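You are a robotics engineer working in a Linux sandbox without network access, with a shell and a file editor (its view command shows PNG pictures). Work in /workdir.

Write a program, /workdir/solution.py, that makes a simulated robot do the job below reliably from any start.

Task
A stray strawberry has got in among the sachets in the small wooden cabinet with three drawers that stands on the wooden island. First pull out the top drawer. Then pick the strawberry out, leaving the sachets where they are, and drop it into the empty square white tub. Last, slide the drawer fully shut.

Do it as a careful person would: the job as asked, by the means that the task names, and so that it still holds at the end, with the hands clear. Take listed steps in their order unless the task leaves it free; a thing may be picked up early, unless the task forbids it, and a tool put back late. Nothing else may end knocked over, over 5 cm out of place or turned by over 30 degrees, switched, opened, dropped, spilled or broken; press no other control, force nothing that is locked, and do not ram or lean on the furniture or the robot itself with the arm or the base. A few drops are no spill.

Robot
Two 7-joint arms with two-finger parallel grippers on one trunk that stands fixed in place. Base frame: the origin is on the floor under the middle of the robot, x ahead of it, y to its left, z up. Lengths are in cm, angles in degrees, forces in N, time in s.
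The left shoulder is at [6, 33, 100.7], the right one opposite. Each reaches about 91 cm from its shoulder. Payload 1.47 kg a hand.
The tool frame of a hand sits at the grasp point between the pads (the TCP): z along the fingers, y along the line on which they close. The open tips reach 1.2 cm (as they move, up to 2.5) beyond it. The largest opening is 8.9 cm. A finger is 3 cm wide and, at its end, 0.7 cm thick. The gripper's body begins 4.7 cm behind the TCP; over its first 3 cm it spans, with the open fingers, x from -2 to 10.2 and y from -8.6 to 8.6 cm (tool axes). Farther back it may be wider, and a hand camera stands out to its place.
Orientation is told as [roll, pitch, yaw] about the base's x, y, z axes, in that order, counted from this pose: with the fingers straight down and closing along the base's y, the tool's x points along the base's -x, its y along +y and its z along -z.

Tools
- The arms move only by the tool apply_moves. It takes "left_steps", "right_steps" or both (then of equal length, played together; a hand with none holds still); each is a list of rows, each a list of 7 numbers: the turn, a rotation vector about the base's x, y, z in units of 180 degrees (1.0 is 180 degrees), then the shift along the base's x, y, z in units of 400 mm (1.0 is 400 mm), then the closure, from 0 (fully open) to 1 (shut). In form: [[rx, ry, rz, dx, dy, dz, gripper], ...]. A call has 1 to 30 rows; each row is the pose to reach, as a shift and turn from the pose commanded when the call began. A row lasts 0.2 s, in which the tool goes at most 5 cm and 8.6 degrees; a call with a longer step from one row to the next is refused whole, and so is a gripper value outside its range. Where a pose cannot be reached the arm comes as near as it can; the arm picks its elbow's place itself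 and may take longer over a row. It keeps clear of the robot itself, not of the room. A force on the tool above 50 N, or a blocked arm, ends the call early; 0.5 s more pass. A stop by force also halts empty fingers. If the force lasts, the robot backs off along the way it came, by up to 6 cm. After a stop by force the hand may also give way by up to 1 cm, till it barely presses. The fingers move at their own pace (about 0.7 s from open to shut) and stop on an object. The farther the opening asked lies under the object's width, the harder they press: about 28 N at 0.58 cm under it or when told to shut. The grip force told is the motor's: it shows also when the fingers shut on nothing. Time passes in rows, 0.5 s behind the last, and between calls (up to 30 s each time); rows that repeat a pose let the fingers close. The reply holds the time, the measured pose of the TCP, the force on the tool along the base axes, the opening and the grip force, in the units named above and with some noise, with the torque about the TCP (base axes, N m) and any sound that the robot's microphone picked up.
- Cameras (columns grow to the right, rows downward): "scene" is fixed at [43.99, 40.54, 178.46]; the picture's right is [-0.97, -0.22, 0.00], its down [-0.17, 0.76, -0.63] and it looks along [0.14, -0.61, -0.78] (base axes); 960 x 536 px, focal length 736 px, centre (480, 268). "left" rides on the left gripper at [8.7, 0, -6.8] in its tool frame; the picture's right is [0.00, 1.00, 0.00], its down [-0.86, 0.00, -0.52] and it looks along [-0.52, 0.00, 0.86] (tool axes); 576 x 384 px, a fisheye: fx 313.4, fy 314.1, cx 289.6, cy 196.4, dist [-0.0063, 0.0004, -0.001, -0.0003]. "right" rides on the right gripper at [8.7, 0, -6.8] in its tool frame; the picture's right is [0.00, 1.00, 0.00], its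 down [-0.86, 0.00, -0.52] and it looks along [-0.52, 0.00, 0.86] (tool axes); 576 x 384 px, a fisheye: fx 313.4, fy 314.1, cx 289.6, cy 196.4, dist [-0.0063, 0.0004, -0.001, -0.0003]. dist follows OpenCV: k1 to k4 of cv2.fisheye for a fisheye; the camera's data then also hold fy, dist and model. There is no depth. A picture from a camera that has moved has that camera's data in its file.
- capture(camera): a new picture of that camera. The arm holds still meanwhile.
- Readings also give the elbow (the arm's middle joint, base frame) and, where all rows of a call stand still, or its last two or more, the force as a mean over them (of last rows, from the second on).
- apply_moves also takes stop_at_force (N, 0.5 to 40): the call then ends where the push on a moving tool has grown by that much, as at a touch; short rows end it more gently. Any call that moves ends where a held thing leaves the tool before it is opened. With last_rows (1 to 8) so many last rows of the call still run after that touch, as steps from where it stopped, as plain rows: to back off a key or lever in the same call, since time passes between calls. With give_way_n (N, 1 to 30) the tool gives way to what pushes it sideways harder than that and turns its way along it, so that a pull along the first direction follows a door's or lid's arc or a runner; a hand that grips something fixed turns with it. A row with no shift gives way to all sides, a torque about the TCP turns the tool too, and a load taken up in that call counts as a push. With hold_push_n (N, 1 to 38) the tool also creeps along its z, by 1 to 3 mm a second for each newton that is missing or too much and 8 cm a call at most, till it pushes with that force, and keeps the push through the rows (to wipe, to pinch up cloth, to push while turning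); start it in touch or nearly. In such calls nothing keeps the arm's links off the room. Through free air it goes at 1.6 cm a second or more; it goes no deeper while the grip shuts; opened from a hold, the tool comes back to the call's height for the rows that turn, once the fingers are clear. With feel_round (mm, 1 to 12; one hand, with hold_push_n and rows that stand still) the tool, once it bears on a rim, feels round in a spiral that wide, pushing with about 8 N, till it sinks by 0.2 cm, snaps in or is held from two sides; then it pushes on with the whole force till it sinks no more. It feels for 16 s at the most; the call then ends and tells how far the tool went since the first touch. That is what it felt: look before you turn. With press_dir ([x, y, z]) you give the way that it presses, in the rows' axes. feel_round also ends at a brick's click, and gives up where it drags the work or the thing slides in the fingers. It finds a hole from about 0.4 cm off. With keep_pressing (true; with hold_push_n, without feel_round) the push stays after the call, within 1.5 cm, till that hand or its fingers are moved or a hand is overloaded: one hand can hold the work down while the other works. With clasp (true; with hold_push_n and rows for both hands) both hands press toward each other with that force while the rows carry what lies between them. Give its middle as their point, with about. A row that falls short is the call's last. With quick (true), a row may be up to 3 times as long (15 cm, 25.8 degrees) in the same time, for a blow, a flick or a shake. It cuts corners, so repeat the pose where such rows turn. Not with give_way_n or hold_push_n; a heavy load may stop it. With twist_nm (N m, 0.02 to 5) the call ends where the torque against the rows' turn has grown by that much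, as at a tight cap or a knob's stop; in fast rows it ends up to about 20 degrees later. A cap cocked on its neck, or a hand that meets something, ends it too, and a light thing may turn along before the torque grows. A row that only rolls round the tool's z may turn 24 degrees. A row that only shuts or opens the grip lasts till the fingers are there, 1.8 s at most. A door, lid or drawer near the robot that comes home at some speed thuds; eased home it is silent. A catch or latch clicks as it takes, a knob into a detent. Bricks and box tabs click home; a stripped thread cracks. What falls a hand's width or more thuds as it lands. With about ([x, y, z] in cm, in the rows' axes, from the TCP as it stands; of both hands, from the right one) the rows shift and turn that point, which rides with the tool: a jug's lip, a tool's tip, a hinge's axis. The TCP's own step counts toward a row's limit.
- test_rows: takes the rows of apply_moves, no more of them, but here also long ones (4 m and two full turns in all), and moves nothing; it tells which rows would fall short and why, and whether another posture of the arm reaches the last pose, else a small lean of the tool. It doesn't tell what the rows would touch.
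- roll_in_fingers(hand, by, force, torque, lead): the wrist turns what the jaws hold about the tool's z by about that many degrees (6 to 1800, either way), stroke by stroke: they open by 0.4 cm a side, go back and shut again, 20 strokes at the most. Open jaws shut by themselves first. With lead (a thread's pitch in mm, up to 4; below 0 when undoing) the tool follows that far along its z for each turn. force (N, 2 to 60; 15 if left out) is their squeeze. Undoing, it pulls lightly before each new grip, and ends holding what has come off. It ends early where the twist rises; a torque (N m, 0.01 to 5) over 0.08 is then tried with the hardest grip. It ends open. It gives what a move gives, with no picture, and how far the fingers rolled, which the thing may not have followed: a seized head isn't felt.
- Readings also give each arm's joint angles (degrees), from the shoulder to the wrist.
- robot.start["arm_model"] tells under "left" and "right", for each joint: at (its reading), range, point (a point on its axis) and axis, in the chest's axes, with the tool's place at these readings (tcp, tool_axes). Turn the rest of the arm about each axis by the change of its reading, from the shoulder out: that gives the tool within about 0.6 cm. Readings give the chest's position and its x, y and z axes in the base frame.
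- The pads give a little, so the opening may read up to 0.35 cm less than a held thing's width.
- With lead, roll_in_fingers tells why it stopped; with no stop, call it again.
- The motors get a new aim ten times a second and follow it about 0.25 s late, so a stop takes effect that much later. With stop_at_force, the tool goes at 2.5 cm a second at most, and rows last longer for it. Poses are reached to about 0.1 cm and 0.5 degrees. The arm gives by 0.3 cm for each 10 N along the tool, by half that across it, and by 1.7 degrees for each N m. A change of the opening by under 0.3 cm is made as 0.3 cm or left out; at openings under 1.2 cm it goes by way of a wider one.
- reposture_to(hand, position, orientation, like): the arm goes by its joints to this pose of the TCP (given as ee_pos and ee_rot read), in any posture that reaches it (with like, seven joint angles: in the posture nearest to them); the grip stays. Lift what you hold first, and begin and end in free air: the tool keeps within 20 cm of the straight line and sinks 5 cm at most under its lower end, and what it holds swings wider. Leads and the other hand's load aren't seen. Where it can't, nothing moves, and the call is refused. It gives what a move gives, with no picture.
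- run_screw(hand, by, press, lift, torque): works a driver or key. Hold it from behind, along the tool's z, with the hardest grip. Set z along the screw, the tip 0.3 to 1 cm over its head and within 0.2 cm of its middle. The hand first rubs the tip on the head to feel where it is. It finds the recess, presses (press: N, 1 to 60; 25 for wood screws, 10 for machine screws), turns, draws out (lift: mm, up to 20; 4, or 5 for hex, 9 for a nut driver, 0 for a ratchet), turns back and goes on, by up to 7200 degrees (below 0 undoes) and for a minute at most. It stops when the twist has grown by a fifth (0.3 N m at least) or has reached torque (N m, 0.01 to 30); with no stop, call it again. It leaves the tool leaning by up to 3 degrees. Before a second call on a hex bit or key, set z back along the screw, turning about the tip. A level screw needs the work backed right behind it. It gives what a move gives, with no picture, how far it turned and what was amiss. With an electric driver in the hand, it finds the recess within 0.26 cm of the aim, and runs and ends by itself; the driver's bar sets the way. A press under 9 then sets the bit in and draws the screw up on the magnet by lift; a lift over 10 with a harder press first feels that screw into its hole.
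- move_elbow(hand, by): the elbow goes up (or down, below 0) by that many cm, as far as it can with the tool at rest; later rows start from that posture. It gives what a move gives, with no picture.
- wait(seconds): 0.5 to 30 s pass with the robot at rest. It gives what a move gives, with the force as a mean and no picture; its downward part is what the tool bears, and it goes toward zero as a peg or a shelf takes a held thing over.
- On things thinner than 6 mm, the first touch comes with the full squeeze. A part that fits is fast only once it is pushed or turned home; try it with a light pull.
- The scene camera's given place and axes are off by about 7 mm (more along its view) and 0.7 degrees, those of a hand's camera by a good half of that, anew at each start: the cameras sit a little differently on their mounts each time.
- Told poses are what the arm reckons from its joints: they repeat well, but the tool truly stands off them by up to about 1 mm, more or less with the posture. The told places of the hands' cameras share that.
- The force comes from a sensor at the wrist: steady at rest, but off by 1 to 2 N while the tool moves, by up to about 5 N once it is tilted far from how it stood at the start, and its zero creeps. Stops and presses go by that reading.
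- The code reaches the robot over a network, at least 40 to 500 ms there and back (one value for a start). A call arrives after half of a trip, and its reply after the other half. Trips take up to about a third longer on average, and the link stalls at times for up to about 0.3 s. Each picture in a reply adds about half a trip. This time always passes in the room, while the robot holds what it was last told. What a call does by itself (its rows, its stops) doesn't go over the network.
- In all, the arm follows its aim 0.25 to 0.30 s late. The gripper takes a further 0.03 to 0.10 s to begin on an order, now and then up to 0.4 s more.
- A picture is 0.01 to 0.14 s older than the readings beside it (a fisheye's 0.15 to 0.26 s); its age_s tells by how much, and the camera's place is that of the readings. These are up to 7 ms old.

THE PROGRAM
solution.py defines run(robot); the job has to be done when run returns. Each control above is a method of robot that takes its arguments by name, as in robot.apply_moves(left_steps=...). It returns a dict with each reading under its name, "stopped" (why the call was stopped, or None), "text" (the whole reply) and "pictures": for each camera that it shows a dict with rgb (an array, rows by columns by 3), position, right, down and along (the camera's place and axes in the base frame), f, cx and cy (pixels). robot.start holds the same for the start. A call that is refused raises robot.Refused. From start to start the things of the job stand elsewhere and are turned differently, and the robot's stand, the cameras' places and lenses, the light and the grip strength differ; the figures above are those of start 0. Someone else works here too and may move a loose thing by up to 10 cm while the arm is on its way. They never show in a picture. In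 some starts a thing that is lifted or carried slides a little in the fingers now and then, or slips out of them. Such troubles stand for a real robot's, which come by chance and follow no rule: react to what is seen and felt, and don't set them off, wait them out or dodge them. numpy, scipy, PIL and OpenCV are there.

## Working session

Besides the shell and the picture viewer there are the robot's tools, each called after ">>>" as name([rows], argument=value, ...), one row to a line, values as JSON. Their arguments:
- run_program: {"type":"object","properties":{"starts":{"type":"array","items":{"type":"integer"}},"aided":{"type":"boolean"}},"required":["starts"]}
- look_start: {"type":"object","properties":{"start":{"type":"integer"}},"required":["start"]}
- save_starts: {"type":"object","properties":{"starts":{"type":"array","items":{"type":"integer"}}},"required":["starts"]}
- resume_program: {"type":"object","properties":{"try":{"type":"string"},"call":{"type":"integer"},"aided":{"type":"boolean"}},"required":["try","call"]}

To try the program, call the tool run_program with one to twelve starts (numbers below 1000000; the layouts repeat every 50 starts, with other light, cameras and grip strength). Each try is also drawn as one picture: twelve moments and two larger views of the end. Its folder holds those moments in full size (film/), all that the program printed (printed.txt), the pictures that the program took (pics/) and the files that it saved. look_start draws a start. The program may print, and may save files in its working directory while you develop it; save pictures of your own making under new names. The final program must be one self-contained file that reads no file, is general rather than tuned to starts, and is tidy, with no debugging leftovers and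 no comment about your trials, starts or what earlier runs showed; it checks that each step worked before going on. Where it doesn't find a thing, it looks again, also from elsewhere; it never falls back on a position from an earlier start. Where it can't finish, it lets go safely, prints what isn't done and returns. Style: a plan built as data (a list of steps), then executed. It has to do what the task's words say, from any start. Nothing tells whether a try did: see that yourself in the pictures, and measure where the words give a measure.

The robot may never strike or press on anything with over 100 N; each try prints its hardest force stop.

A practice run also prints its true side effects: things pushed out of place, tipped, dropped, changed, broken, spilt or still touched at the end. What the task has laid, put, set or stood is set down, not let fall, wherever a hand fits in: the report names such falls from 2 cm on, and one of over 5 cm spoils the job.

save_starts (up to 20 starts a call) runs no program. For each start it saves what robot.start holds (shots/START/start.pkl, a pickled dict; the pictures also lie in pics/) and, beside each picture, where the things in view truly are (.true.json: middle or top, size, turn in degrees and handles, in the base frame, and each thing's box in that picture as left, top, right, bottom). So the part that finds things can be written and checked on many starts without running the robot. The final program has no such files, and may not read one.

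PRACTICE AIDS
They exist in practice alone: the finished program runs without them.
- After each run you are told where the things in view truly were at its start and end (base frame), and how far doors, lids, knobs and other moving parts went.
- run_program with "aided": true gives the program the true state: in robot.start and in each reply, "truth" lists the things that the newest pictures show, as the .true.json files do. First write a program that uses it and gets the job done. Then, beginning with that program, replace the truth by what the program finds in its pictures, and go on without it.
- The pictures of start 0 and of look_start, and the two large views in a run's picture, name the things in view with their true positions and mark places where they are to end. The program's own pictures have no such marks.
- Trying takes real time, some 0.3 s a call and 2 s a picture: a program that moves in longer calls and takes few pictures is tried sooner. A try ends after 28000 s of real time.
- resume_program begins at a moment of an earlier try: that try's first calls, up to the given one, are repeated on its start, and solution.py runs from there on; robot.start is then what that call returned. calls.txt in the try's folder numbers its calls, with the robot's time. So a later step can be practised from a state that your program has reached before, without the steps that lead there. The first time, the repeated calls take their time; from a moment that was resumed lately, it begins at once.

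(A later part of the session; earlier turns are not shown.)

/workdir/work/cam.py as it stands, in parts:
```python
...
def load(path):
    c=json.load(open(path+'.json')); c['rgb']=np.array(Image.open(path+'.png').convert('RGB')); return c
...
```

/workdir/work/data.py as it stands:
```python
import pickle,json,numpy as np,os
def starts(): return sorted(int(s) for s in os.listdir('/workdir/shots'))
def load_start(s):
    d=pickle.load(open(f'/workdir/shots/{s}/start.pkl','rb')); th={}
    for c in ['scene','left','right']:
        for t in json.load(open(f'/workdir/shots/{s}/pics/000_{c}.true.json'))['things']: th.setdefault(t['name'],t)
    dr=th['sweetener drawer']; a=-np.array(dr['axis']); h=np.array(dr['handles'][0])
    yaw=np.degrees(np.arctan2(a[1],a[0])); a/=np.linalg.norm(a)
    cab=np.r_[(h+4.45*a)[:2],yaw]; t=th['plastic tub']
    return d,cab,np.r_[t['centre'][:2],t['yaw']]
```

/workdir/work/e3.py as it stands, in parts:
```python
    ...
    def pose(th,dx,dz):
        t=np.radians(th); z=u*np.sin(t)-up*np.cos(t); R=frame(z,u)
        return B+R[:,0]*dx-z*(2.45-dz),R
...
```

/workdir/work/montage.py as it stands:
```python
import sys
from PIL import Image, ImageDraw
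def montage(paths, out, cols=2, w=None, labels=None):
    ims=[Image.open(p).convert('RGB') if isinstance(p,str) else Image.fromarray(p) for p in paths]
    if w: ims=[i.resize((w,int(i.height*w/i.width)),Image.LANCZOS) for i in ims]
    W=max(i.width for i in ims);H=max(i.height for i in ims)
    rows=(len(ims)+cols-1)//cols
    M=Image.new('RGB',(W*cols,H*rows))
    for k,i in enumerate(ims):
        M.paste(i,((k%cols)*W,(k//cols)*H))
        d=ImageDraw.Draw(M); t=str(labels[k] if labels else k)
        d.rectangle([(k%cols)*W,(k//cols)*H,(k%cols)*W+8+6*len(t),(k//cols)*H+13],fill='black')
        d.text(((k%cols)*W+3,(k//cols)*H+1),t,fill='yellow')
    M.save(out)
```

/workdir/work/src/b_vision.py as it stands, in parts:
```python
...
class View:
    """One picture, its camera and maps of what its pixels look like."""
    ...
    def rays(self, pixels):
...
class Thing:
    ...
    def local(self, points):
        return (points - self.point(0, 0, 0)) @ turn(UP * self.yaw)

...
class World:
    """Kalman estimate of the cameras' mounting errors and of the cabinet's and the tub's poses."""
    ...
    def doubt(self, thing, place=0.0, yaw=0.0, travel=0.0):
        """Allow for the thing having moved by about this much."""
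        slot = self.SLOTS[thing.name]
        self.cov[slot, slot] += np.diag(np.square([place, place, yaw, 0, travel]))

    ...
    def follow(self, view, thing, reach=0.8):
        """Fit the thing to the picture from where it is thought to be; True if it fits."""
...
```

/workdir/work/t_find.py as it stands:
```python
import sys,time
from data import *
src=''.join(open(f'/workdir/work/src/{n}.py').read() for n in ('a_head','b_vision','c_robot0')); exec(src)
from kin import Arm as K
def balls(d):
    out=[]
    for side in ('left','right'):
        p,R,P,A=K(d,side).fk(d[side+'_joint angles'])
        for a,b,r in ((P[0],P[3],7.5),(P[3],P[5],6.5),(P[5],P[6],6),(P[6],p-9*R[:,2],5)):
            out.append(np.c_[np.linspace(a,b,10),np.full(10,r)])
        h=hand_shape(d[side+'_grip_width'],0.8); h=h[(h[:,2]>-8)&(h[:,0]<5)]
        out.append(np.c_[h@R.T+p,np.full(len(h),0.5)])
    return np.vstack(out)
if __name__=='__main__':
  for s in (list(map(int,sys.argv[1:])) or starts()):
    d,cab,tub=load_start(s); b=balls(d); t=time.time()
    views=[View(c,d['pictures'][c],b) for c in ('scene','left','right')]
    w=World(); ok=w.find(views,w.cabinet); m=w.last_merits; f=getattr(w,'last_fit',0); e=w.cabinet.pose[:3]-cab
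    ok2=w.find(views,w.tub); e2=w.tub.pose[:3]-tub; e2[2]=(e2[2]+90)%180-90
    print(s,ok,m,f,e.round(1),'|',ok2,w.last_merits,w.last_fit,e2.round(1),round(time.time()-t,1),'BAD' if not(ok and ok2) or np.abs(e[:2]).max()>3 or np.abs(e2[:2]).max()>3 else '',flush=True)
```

View /workdir/work/z.png

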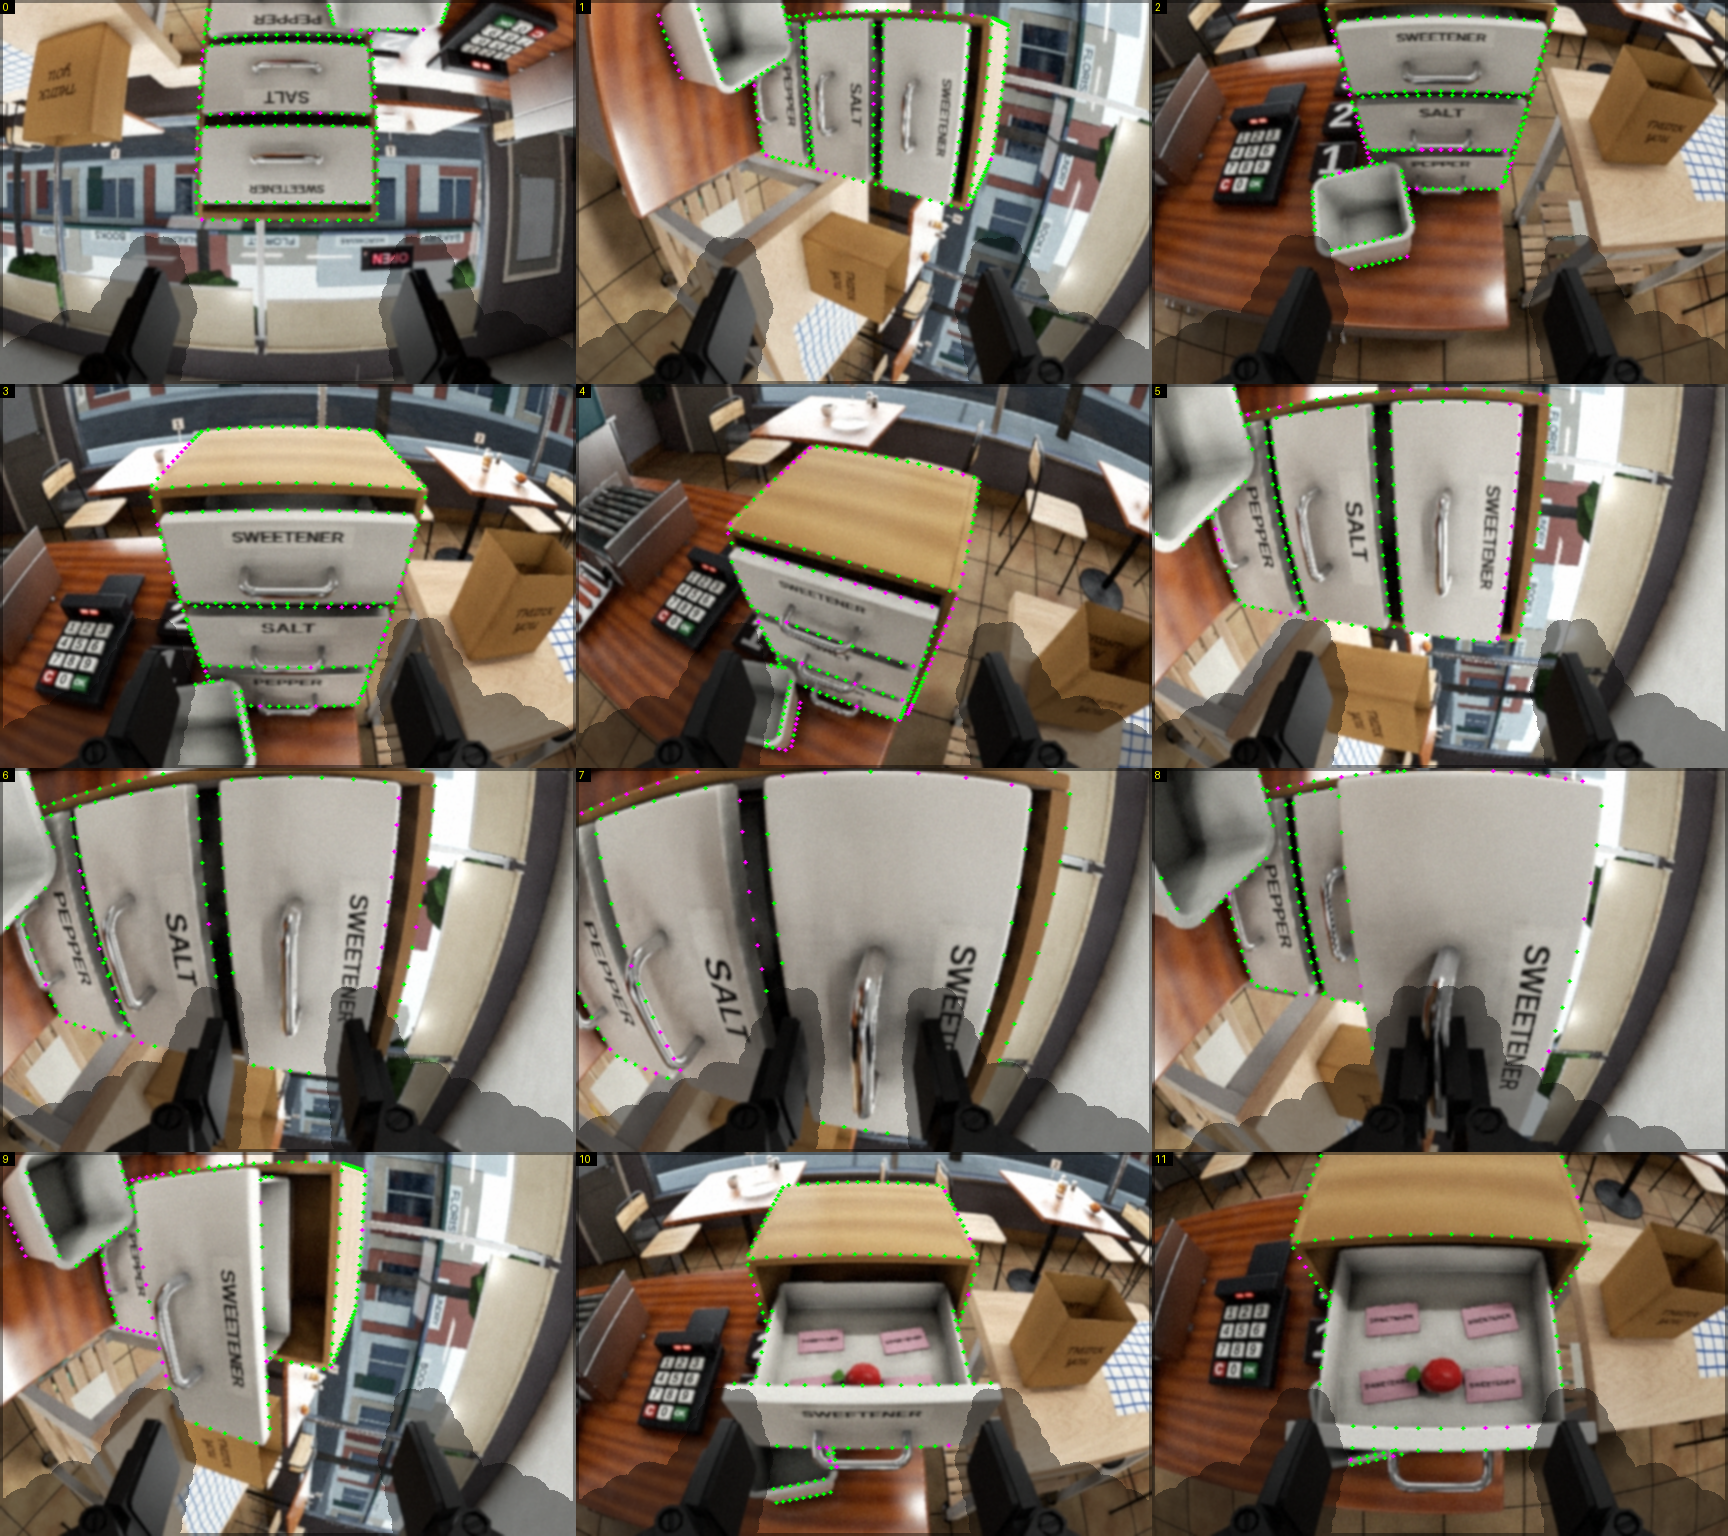

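```bash
cd /workdir/work; python3 -c "
from montage import montage
montage([f'/workdir/runs/005_start0/pics/{n}_right.png' for n in ('087','095','098','102','104','107','109','112')]+['/workdir/runs/005_start0/pics/110_scene.png'],'z2.png',3,576,['087','095','098','102','104','107','109','112','110'])
"
```

```text
(no output)
```

View /workdir/work/z2.png

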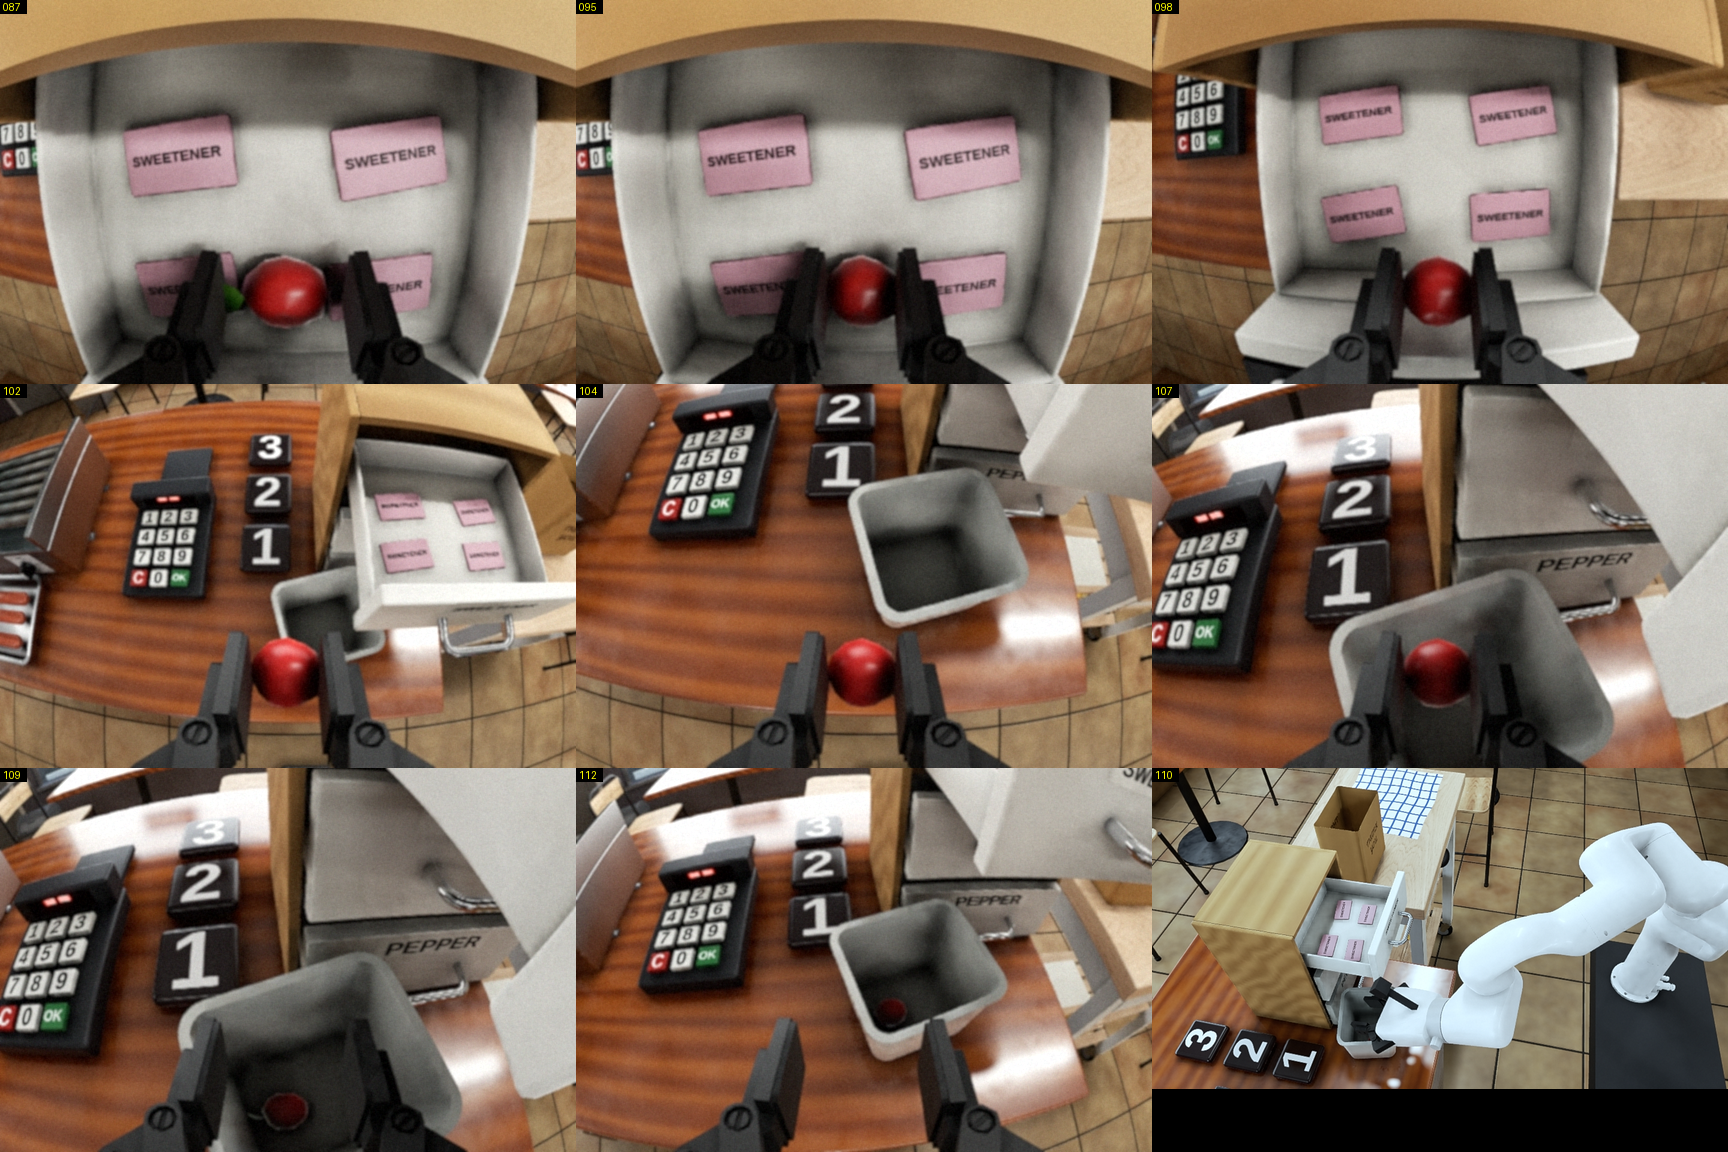

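```bash
cd /workdir/work; cat > t_sach.py <<'E'
from t_follow import *
import glob,json
w=World(); w.mean[12:18]=[-0.01,-0.48,-0.38,-0.27,0.26,-0.22]; w.cov[12:18,12:18]=np.eye(6)*0.01**2
w.cabinet.pose[:]=[76.73,-7.35,0.7,0,11.92]; w.found=[w.cabinet]
S=pickle.load(open('/workdir/runs/004_start0/shots.pkl','rb'))
pics=[('004',s['pic']) for s in S[-5:] if s['cam']=='right']+[(n,load(f'/workdir/runs/005_start0/pics/{n}_right')) for n in ('087','095','098','102','104','112')]
for n,p in pics:
    v=View('right',p,np.zeros((1,4))); w.doubt(w.cabinet,0.3,0.5,0.3); ok=w.follow(v,w.cabinet)
    r,g,b=np.moveaxis(v.rgb,-1,0); m=((r>1.2*g)&(b>1.05*g)&(g>60)).astype(np.uint8); m=cv2.morphologyEx(m,cv2.MORPH_CLOSE,np.ones((9,9)))
    N,L,st,c=cv2.connectedComponentsWithStats(m); out=[]
    for k in range(1,N):
        if st[k,4]>300:
            px=np.argwhere(L==k)[:,::-1]; d=v.rays(px); P=v.eye+d*((111.5-v.eye[2])/d[:,2:]); q=w.cabinet.local(P)+[w.cabinet.travel,0,0]
            out.append((np.percentile(q[:,0],[1,99]).round(1).tolist(),np.percentile(q[:,1],[1,99]).round(1).tolist()))
    print(n,ok,w.last_fit,w.cabinet.pose.round(2),out)
E
python3 t_sach.py; cat ../runs/005_start0/printed.txt | cut -c1-230 | head -36
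```

```text
004 True (80, 0.85) [ 7.668e+01 -7.380e+00  6.900e-01 -3.000e-02  1.189e+01] [([8.4, 11.3], [2.2, 6.8]), ([8.3, 11.4], [-6.8, -2.1]), ([2.4, 5.4], [2.1, 6.8]), ([2.5, 5.2], [-6.8, -2.1])]
004 True (101, 0.96) [ 7.667e+01 -7.410e+00  6.900e-01 -1.000e-02  1.190e+01] [([8.5, 11.3], [2.2, 6.7]), ([2.4, 5.2], [2.1, 6.7]), ([8.4, 11.5], [-6.9, -2.2]), ([2.5, 5.2], [-6.8, -2.2])]
004 True (75, 0.87) [ 7.67e+01 -7.32e+00  9.00e-01 -1.00e-02  1.19e+01] [([8.3, 11.5], [-6.9, -2.1]), ([8.5, 11.3], [2.1, 6.7]), ([2.4, 5.5], [2.1, 6.8]), ([2.5, 5.3], [-6.9, -2.1])]
087 True (28, 0.93) [ 7.673e+01 -7.170e+00  8.400e-01 -3.000e-02  1.192e+01] [([8.4, 11.4], [1.9, 6.7]), ([9.0, 11.5], [-7.1, -2.1]), ([2.7, 5.4], [-7.1, -4.2]), ([3.8, 5.3], [4.4, 6.8])]
095 True (28, 0.93) [ 7.674e+01 -7.190e+00  8.500e-01 -2.000e-02  1.192e+01] [([8.4, 11.4], [1.9, 6.7]), ([8.2, 11.5], [-7.1, -2.2]), ([3.6, 5.5], [3.0, 6.8]), ([2.6, 5.4], [-7.0, -3.0])]
098 True (73, 0.73) [ 7.673e+01 -7.350e+00  8.300e-01 -1.000e-02  1.201e+01] [([8.5, 11.4], [2.1, 6.8]), ([8.4, 11.5], [-6.9, -2.1]), ([2.4, 5.6], [2.1, 6.9]), ([2.6, 5.4], [-6.8, -2.1])]
102 True (128, 0.81) [ 7.706e+01 -7.280e+00  1.290e+00 -1.000e-02  1.184e+01] [([8.5, 11.4], [2.5, 6.9]), ([9.6, 11.6], [-6.5, -2.1]), ([3.2, 6.0], [2.8, 7.0])]
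104 True (67, 0.67) [ 7.721e+01 -7.290e+00  1.640e+00 -1.000e-02  1.188e+01] []
112 True (105, 0.7) [ 7.715e+01 -7.270e+00  1.420e+00 -1.000e-02  1.189e+01] []
go [ 69.1  -7.5 118.2] [   0.   20. -179.] -> [68.72, -7.45, 118.79] [-1.8, 20.8, -179.6] None [28.8, 43.5, -16.5, 23.5, 6.6, 93.6, 19.5] [0.0, 0.2, -0.1] 4.88 []
go [ 70.2  -7.5 115.4] [   0.   20. -179.] -> [70.14, -7.56, 115.32] [-0.2, 19.8, -179.3] None [30.4, 41.6, -17.4, 33.3, 5.4, 87.3, 19.1] [-0.5, 0.2, 0.4] 4.88 []
go [ 68.1  -7.6 115.3] [   0.   20. -179.] -> [68.12, -7.6, 115.35] [0.3, 20.0, -179.2] None [35.0, 31.8, -18.5, 50.0, 2.6, 80.7, 20.1] [-0.1, 0.2, -0.1] 4.88 []
   edge in tool frame [-2.26 -0.1  -4.53] [-0.1, 0.2, -0.1]
go [ 69.1  -7.6 115.8] [   0.   20. -179.] -> [69.07, -7.49, 115.88] [-0.2, 20.0, -179.4] None [32.6, 36.5, -17.8, 41.2, 4.2, 84.5, 19.5] [-0.2, 0.3, 0.1] 4.88 []
go [ 68.7  -7.5 118.5] [   0.   24. -179.] -> [68.83, -7.66, 118.47] [0.0, 24.2, -179.3] None [34.8, 32.2, -18.8, 45.9, 1.8, 80.4, 20.1] [-0.3, -0.1, 0.3] 4.88 []
go [ 70.   -7.5 115.7] [   0.   24. -179.] -> [69.97, -7.38, 115.72] [0.0, 24.1, -179.3] None [35.0, 32.1, -18.6, 50.9, 1.6, 75.5, 20.3] [-0.1, 0.1, 0.4] 4.88 []
go [ 68.   -7.4 115.7] [   0.   24. -179.] -> [67.97, -7.36, 115.78] [0.1, 23.8, -179.2] None [37.7, 26.6, -18.9, 59.2, -0.3, 73.2, 21.6] [0.4, 0.3, 0.3] 4.88 []
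   edge in tool frame [-1.99  0.12 -4.21] [0.4, 0.3, 0.3]
go [ 69.   -7.3 116.3] [   0.   24. -179.] -> [68.98, -7.38, 116.3] [-0.1, 24.2, -179.3] None [36.2, 29.4, -18.6, 54.3, 0.7, 74.8, 20.9] [-0.7, 0.4, -0.5] 4.88 []
go [ 68.5  -7.5 119.5] [   0.   27. -179.] -> [68.42, -7.57, 119.42] [0.1, 27.1, -179.3] None [37.1, 27.6, -19.1, 53.0, -0.9, 75.2, 21.3] [-0.2, -0.1, 0.4] 4.88 []
go [ 69.8  -7.5 116.8] [   0.   27. -179.] -> [69.8, -7.51, 116.74] [0.1, 27.0, -179.3] None [36.6, 28.5, -18.8, 56.3, -0.8, 71.1, 21.3] [-0.5, -0.2, 0.0] 4.88 []
go [ 67.8  -7.5 116.7] [   0.   27. -179.] -> [67.85, -7.45, 116.78] [0.2, 26.7, -178.7] None [38.8, 23.6, -18.9, 63.3, -2.5, 69.3, 22.2] [-0.4, 0.2, -0.1] 4.88 []
   edge in tool frame [-2.12  0.01 -3.36] [-0.4, 0.2, -0.1]
go [ 68.8  -7.4 117.3] [   0.   27. -179.] -> [68.85, -7.48, 117.24] [-0.5, 27.0, -179.5] None [37.4, 26.1, -18.7, 59.1, -1.3, 70.6, 21.9] [-0.2, 0.3, -0.5] 4.88 []
go [ 68.5  -7.5 120.3] [   0.   27. -179.] -> [68.48, -7.52, 120.17] [0.1, 27.1, -179.2] None [36.2, 29.0, -18.4, 49.5, -0.8, 77.3, 21.1] [-0.4, 0.2, -0.2] 4.88 []
go [ 69.8  -7.5 117.6] [   0.   27. -179.] -> [69.83, -7.54, 117.7] [0.1, 27.2, -179.2] None [35.8, 29.4, -18.3, 53.2, -0.7, 73.1, 21.1] [-0.3, 0.3, -0.2] 4.88 []
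go [ 67.8  -7.6 117.7] [   0.   27. -179.] -> [67.81, -7.53, 117.67] [0.2, 26.7, -179.2] None [38.2, 24.2, -18.4, 60.8, -2.6, 71.2, 22.5] [0.0, -0.1, 0.0] 4.88 []
   edge in tool frame [-2.48 -0.04 -2.55] [0.0, -0.1, 0.0]
go [ 68.8  -7.5 118.2] [   0.   27. -179.] -> [68.79, -7.46, 118.2] [-0.4, 27.0, -179.5] None [36.6, 27.1, -18.1, 55.9, -1.2, 72.8, 21.7] [-0.2, 0.1, -0.2] 4.88 []
go [ 67.7  -7.5 118.2] [   0.   20. -179.] -> [67.77, -7.5, 118.19] [0.4, 20.2, -179.1] None [32.2, 36.6, -16.6, 36.5, 2.8, 88.9, 20.0] [-0.6, 0.2, -0.1] 4.88 []
go [ 69.1  -7.5 114.4] [   0.   20. -179.] -> [69.13, -7.52, 114.45] [0.0, 19.9, -179.3] None [33.1, 33.9, -16.5, 47.9, 2.5, 80.4, 20.1] [-0.1, 0.3, -0.3] 4.88 []
go [ 69.1  -7.5 114.4] [   0.   20. -179.] -> [69.14, -7.53, 114.46] [0.0, 19.9, -179.3] None [33.1, 33.9, -16.5, 47.9, 2.5, 80.4, 20.1] [-0.2, 0.2, -0.2] 4.2 []
   w 4.2 4.2 0.2
go [ 69.1  -7.5 114.5] [   0.   20. -179.] -> [69.13, -7.53, 114.46] [-0.1, 19.9, -178.8] None [33.0, 33.8, -16.4, 48.1, 2.6, 80.3, 19.6] [-0.5, 0.1, -0.1] 3.79 []
   w 3.8 3.79 0.0
go [ 69.1  -7.5 114.5] [   0.   20. -179.] -> [69.14, -7.52, 114.45] [0.0, 19.9, -179.3] None [33.1, 33.9, -16.5, 47.9, 2.5, 80.4, 20.1] [-0.7, 0.3, -0.7] 3.48 []
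   w 3.5 3.48 0.1
go [ 69.1  -7.5 114.4] [   0.   20. -179.] -> [69.13, -7.53, 114.45] [-0.2, 20.4, -179.4] None [33.5, 32.9, -16.6, 49.7, 2.2, 79.1, 20.2] [-0.3, 0.0, 0.0] 3.24 []
   w 3.2 3.24 1.0
go [ 69.1  -7.5 114.4] [   0.   20. -179.] -> [69.13, -7.57, 114.5] [-0.1, 20.0, -179.3] None [33.1, 33.6, -16.5, 48.4, 2.5, 80.1, 20.0] [-0.2, 0.8, 1.9] 3.04 []
   w 2.9 3.04 5.1
go [ 69.1  -7.6 114.5] [   0.   20. -179.] -> [69.11, -7.54, 114.51] [0.4, 19.9, -179.1] None [33.1, 34.3, -16.6, 47.1, 2.3, 81.0, 20.0] [-0.3, 0.2, 2.7] 2.83 []
   w 2.6 2.83 8.7
go [ 65.7  -7.5 123.8] [   0.   20. -179.] -> [67.05, -7.64, 119.85] [-0.1, 20.1, -179.4] None [29.1, 43.4, -15.3, 20.7, 4.2, 97.8, 20.3] [-0.2, 0.2, -0.2] 2.83 []
time_s: 121.3
```

```bash
cd /workdir/work; python3 -c "
from montage import montage
S=[5,6,12,20,11,21,24,8,1]
montage([f'/workdir/shots/{s}/pics/000_scene.png' for s in S],'z2.png',3,640,S)
import json
names={}
for s in range(30):
  for c in ('scene','left','right'):
    for t in json.load(open(f'/workdir/shots/{s}/pics/000_{c}.true.json'))['things']: names.setdefault(t['name'],t)
for n,t in names.items(): print(t)
"
```

```text
{'name': 'sweetener drawer', 'centre': [79.8, -7.3, 113.2], 'handles': [[72.3, -7.4, 114.1]], 'moves': 'slides', 'axis': [-1.0, -0.01, 0.0], 'now': 0.0, 'shut_open': [0.0, 12.0], 'box': [248, 158, 338, 341]}
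{'name': 'strawberry', 'centre': [81.2, -7.3, 112.4], 'size': [3.3, 2.8, 2.7], 'yaw': -89.0, 'tilt': 0, 'foot_top_z': [111.1, 113.8], 'box': [250, 238, 271, 267]}
{'name': 'plastic tub', 'centre': [67.1, 3.1, 93.0], 'size': [11.0, 12.0, 10.0], 'yaw': 15.0, 'tilt': 0, 'foot_top_z': [88.0, 98.0], 'box': [308, 364, 411, 485]}
{'name': 'sweetener sachet', 'centre': [74.6, -5.9, 111.3], 'size': [5.0, 3.0, 0.4], 'yaw': -83.0, 'tilt': 0, 'foot_top_z': [111.1, 111.5], 'box': [444, 115, 483, 127]}
{'name': 'salt drawer', 'centre': [72.3, -10.0, 102.6], 'handles': [[64.8, -10.0, 103.5]], 'moves': 'slides', 'axis': [-1.0, 0.0, 0.0], 'now': 0.0, 'shut_open': [0.0, 12.0], 'box': [305, 125, 404, 259]}
```

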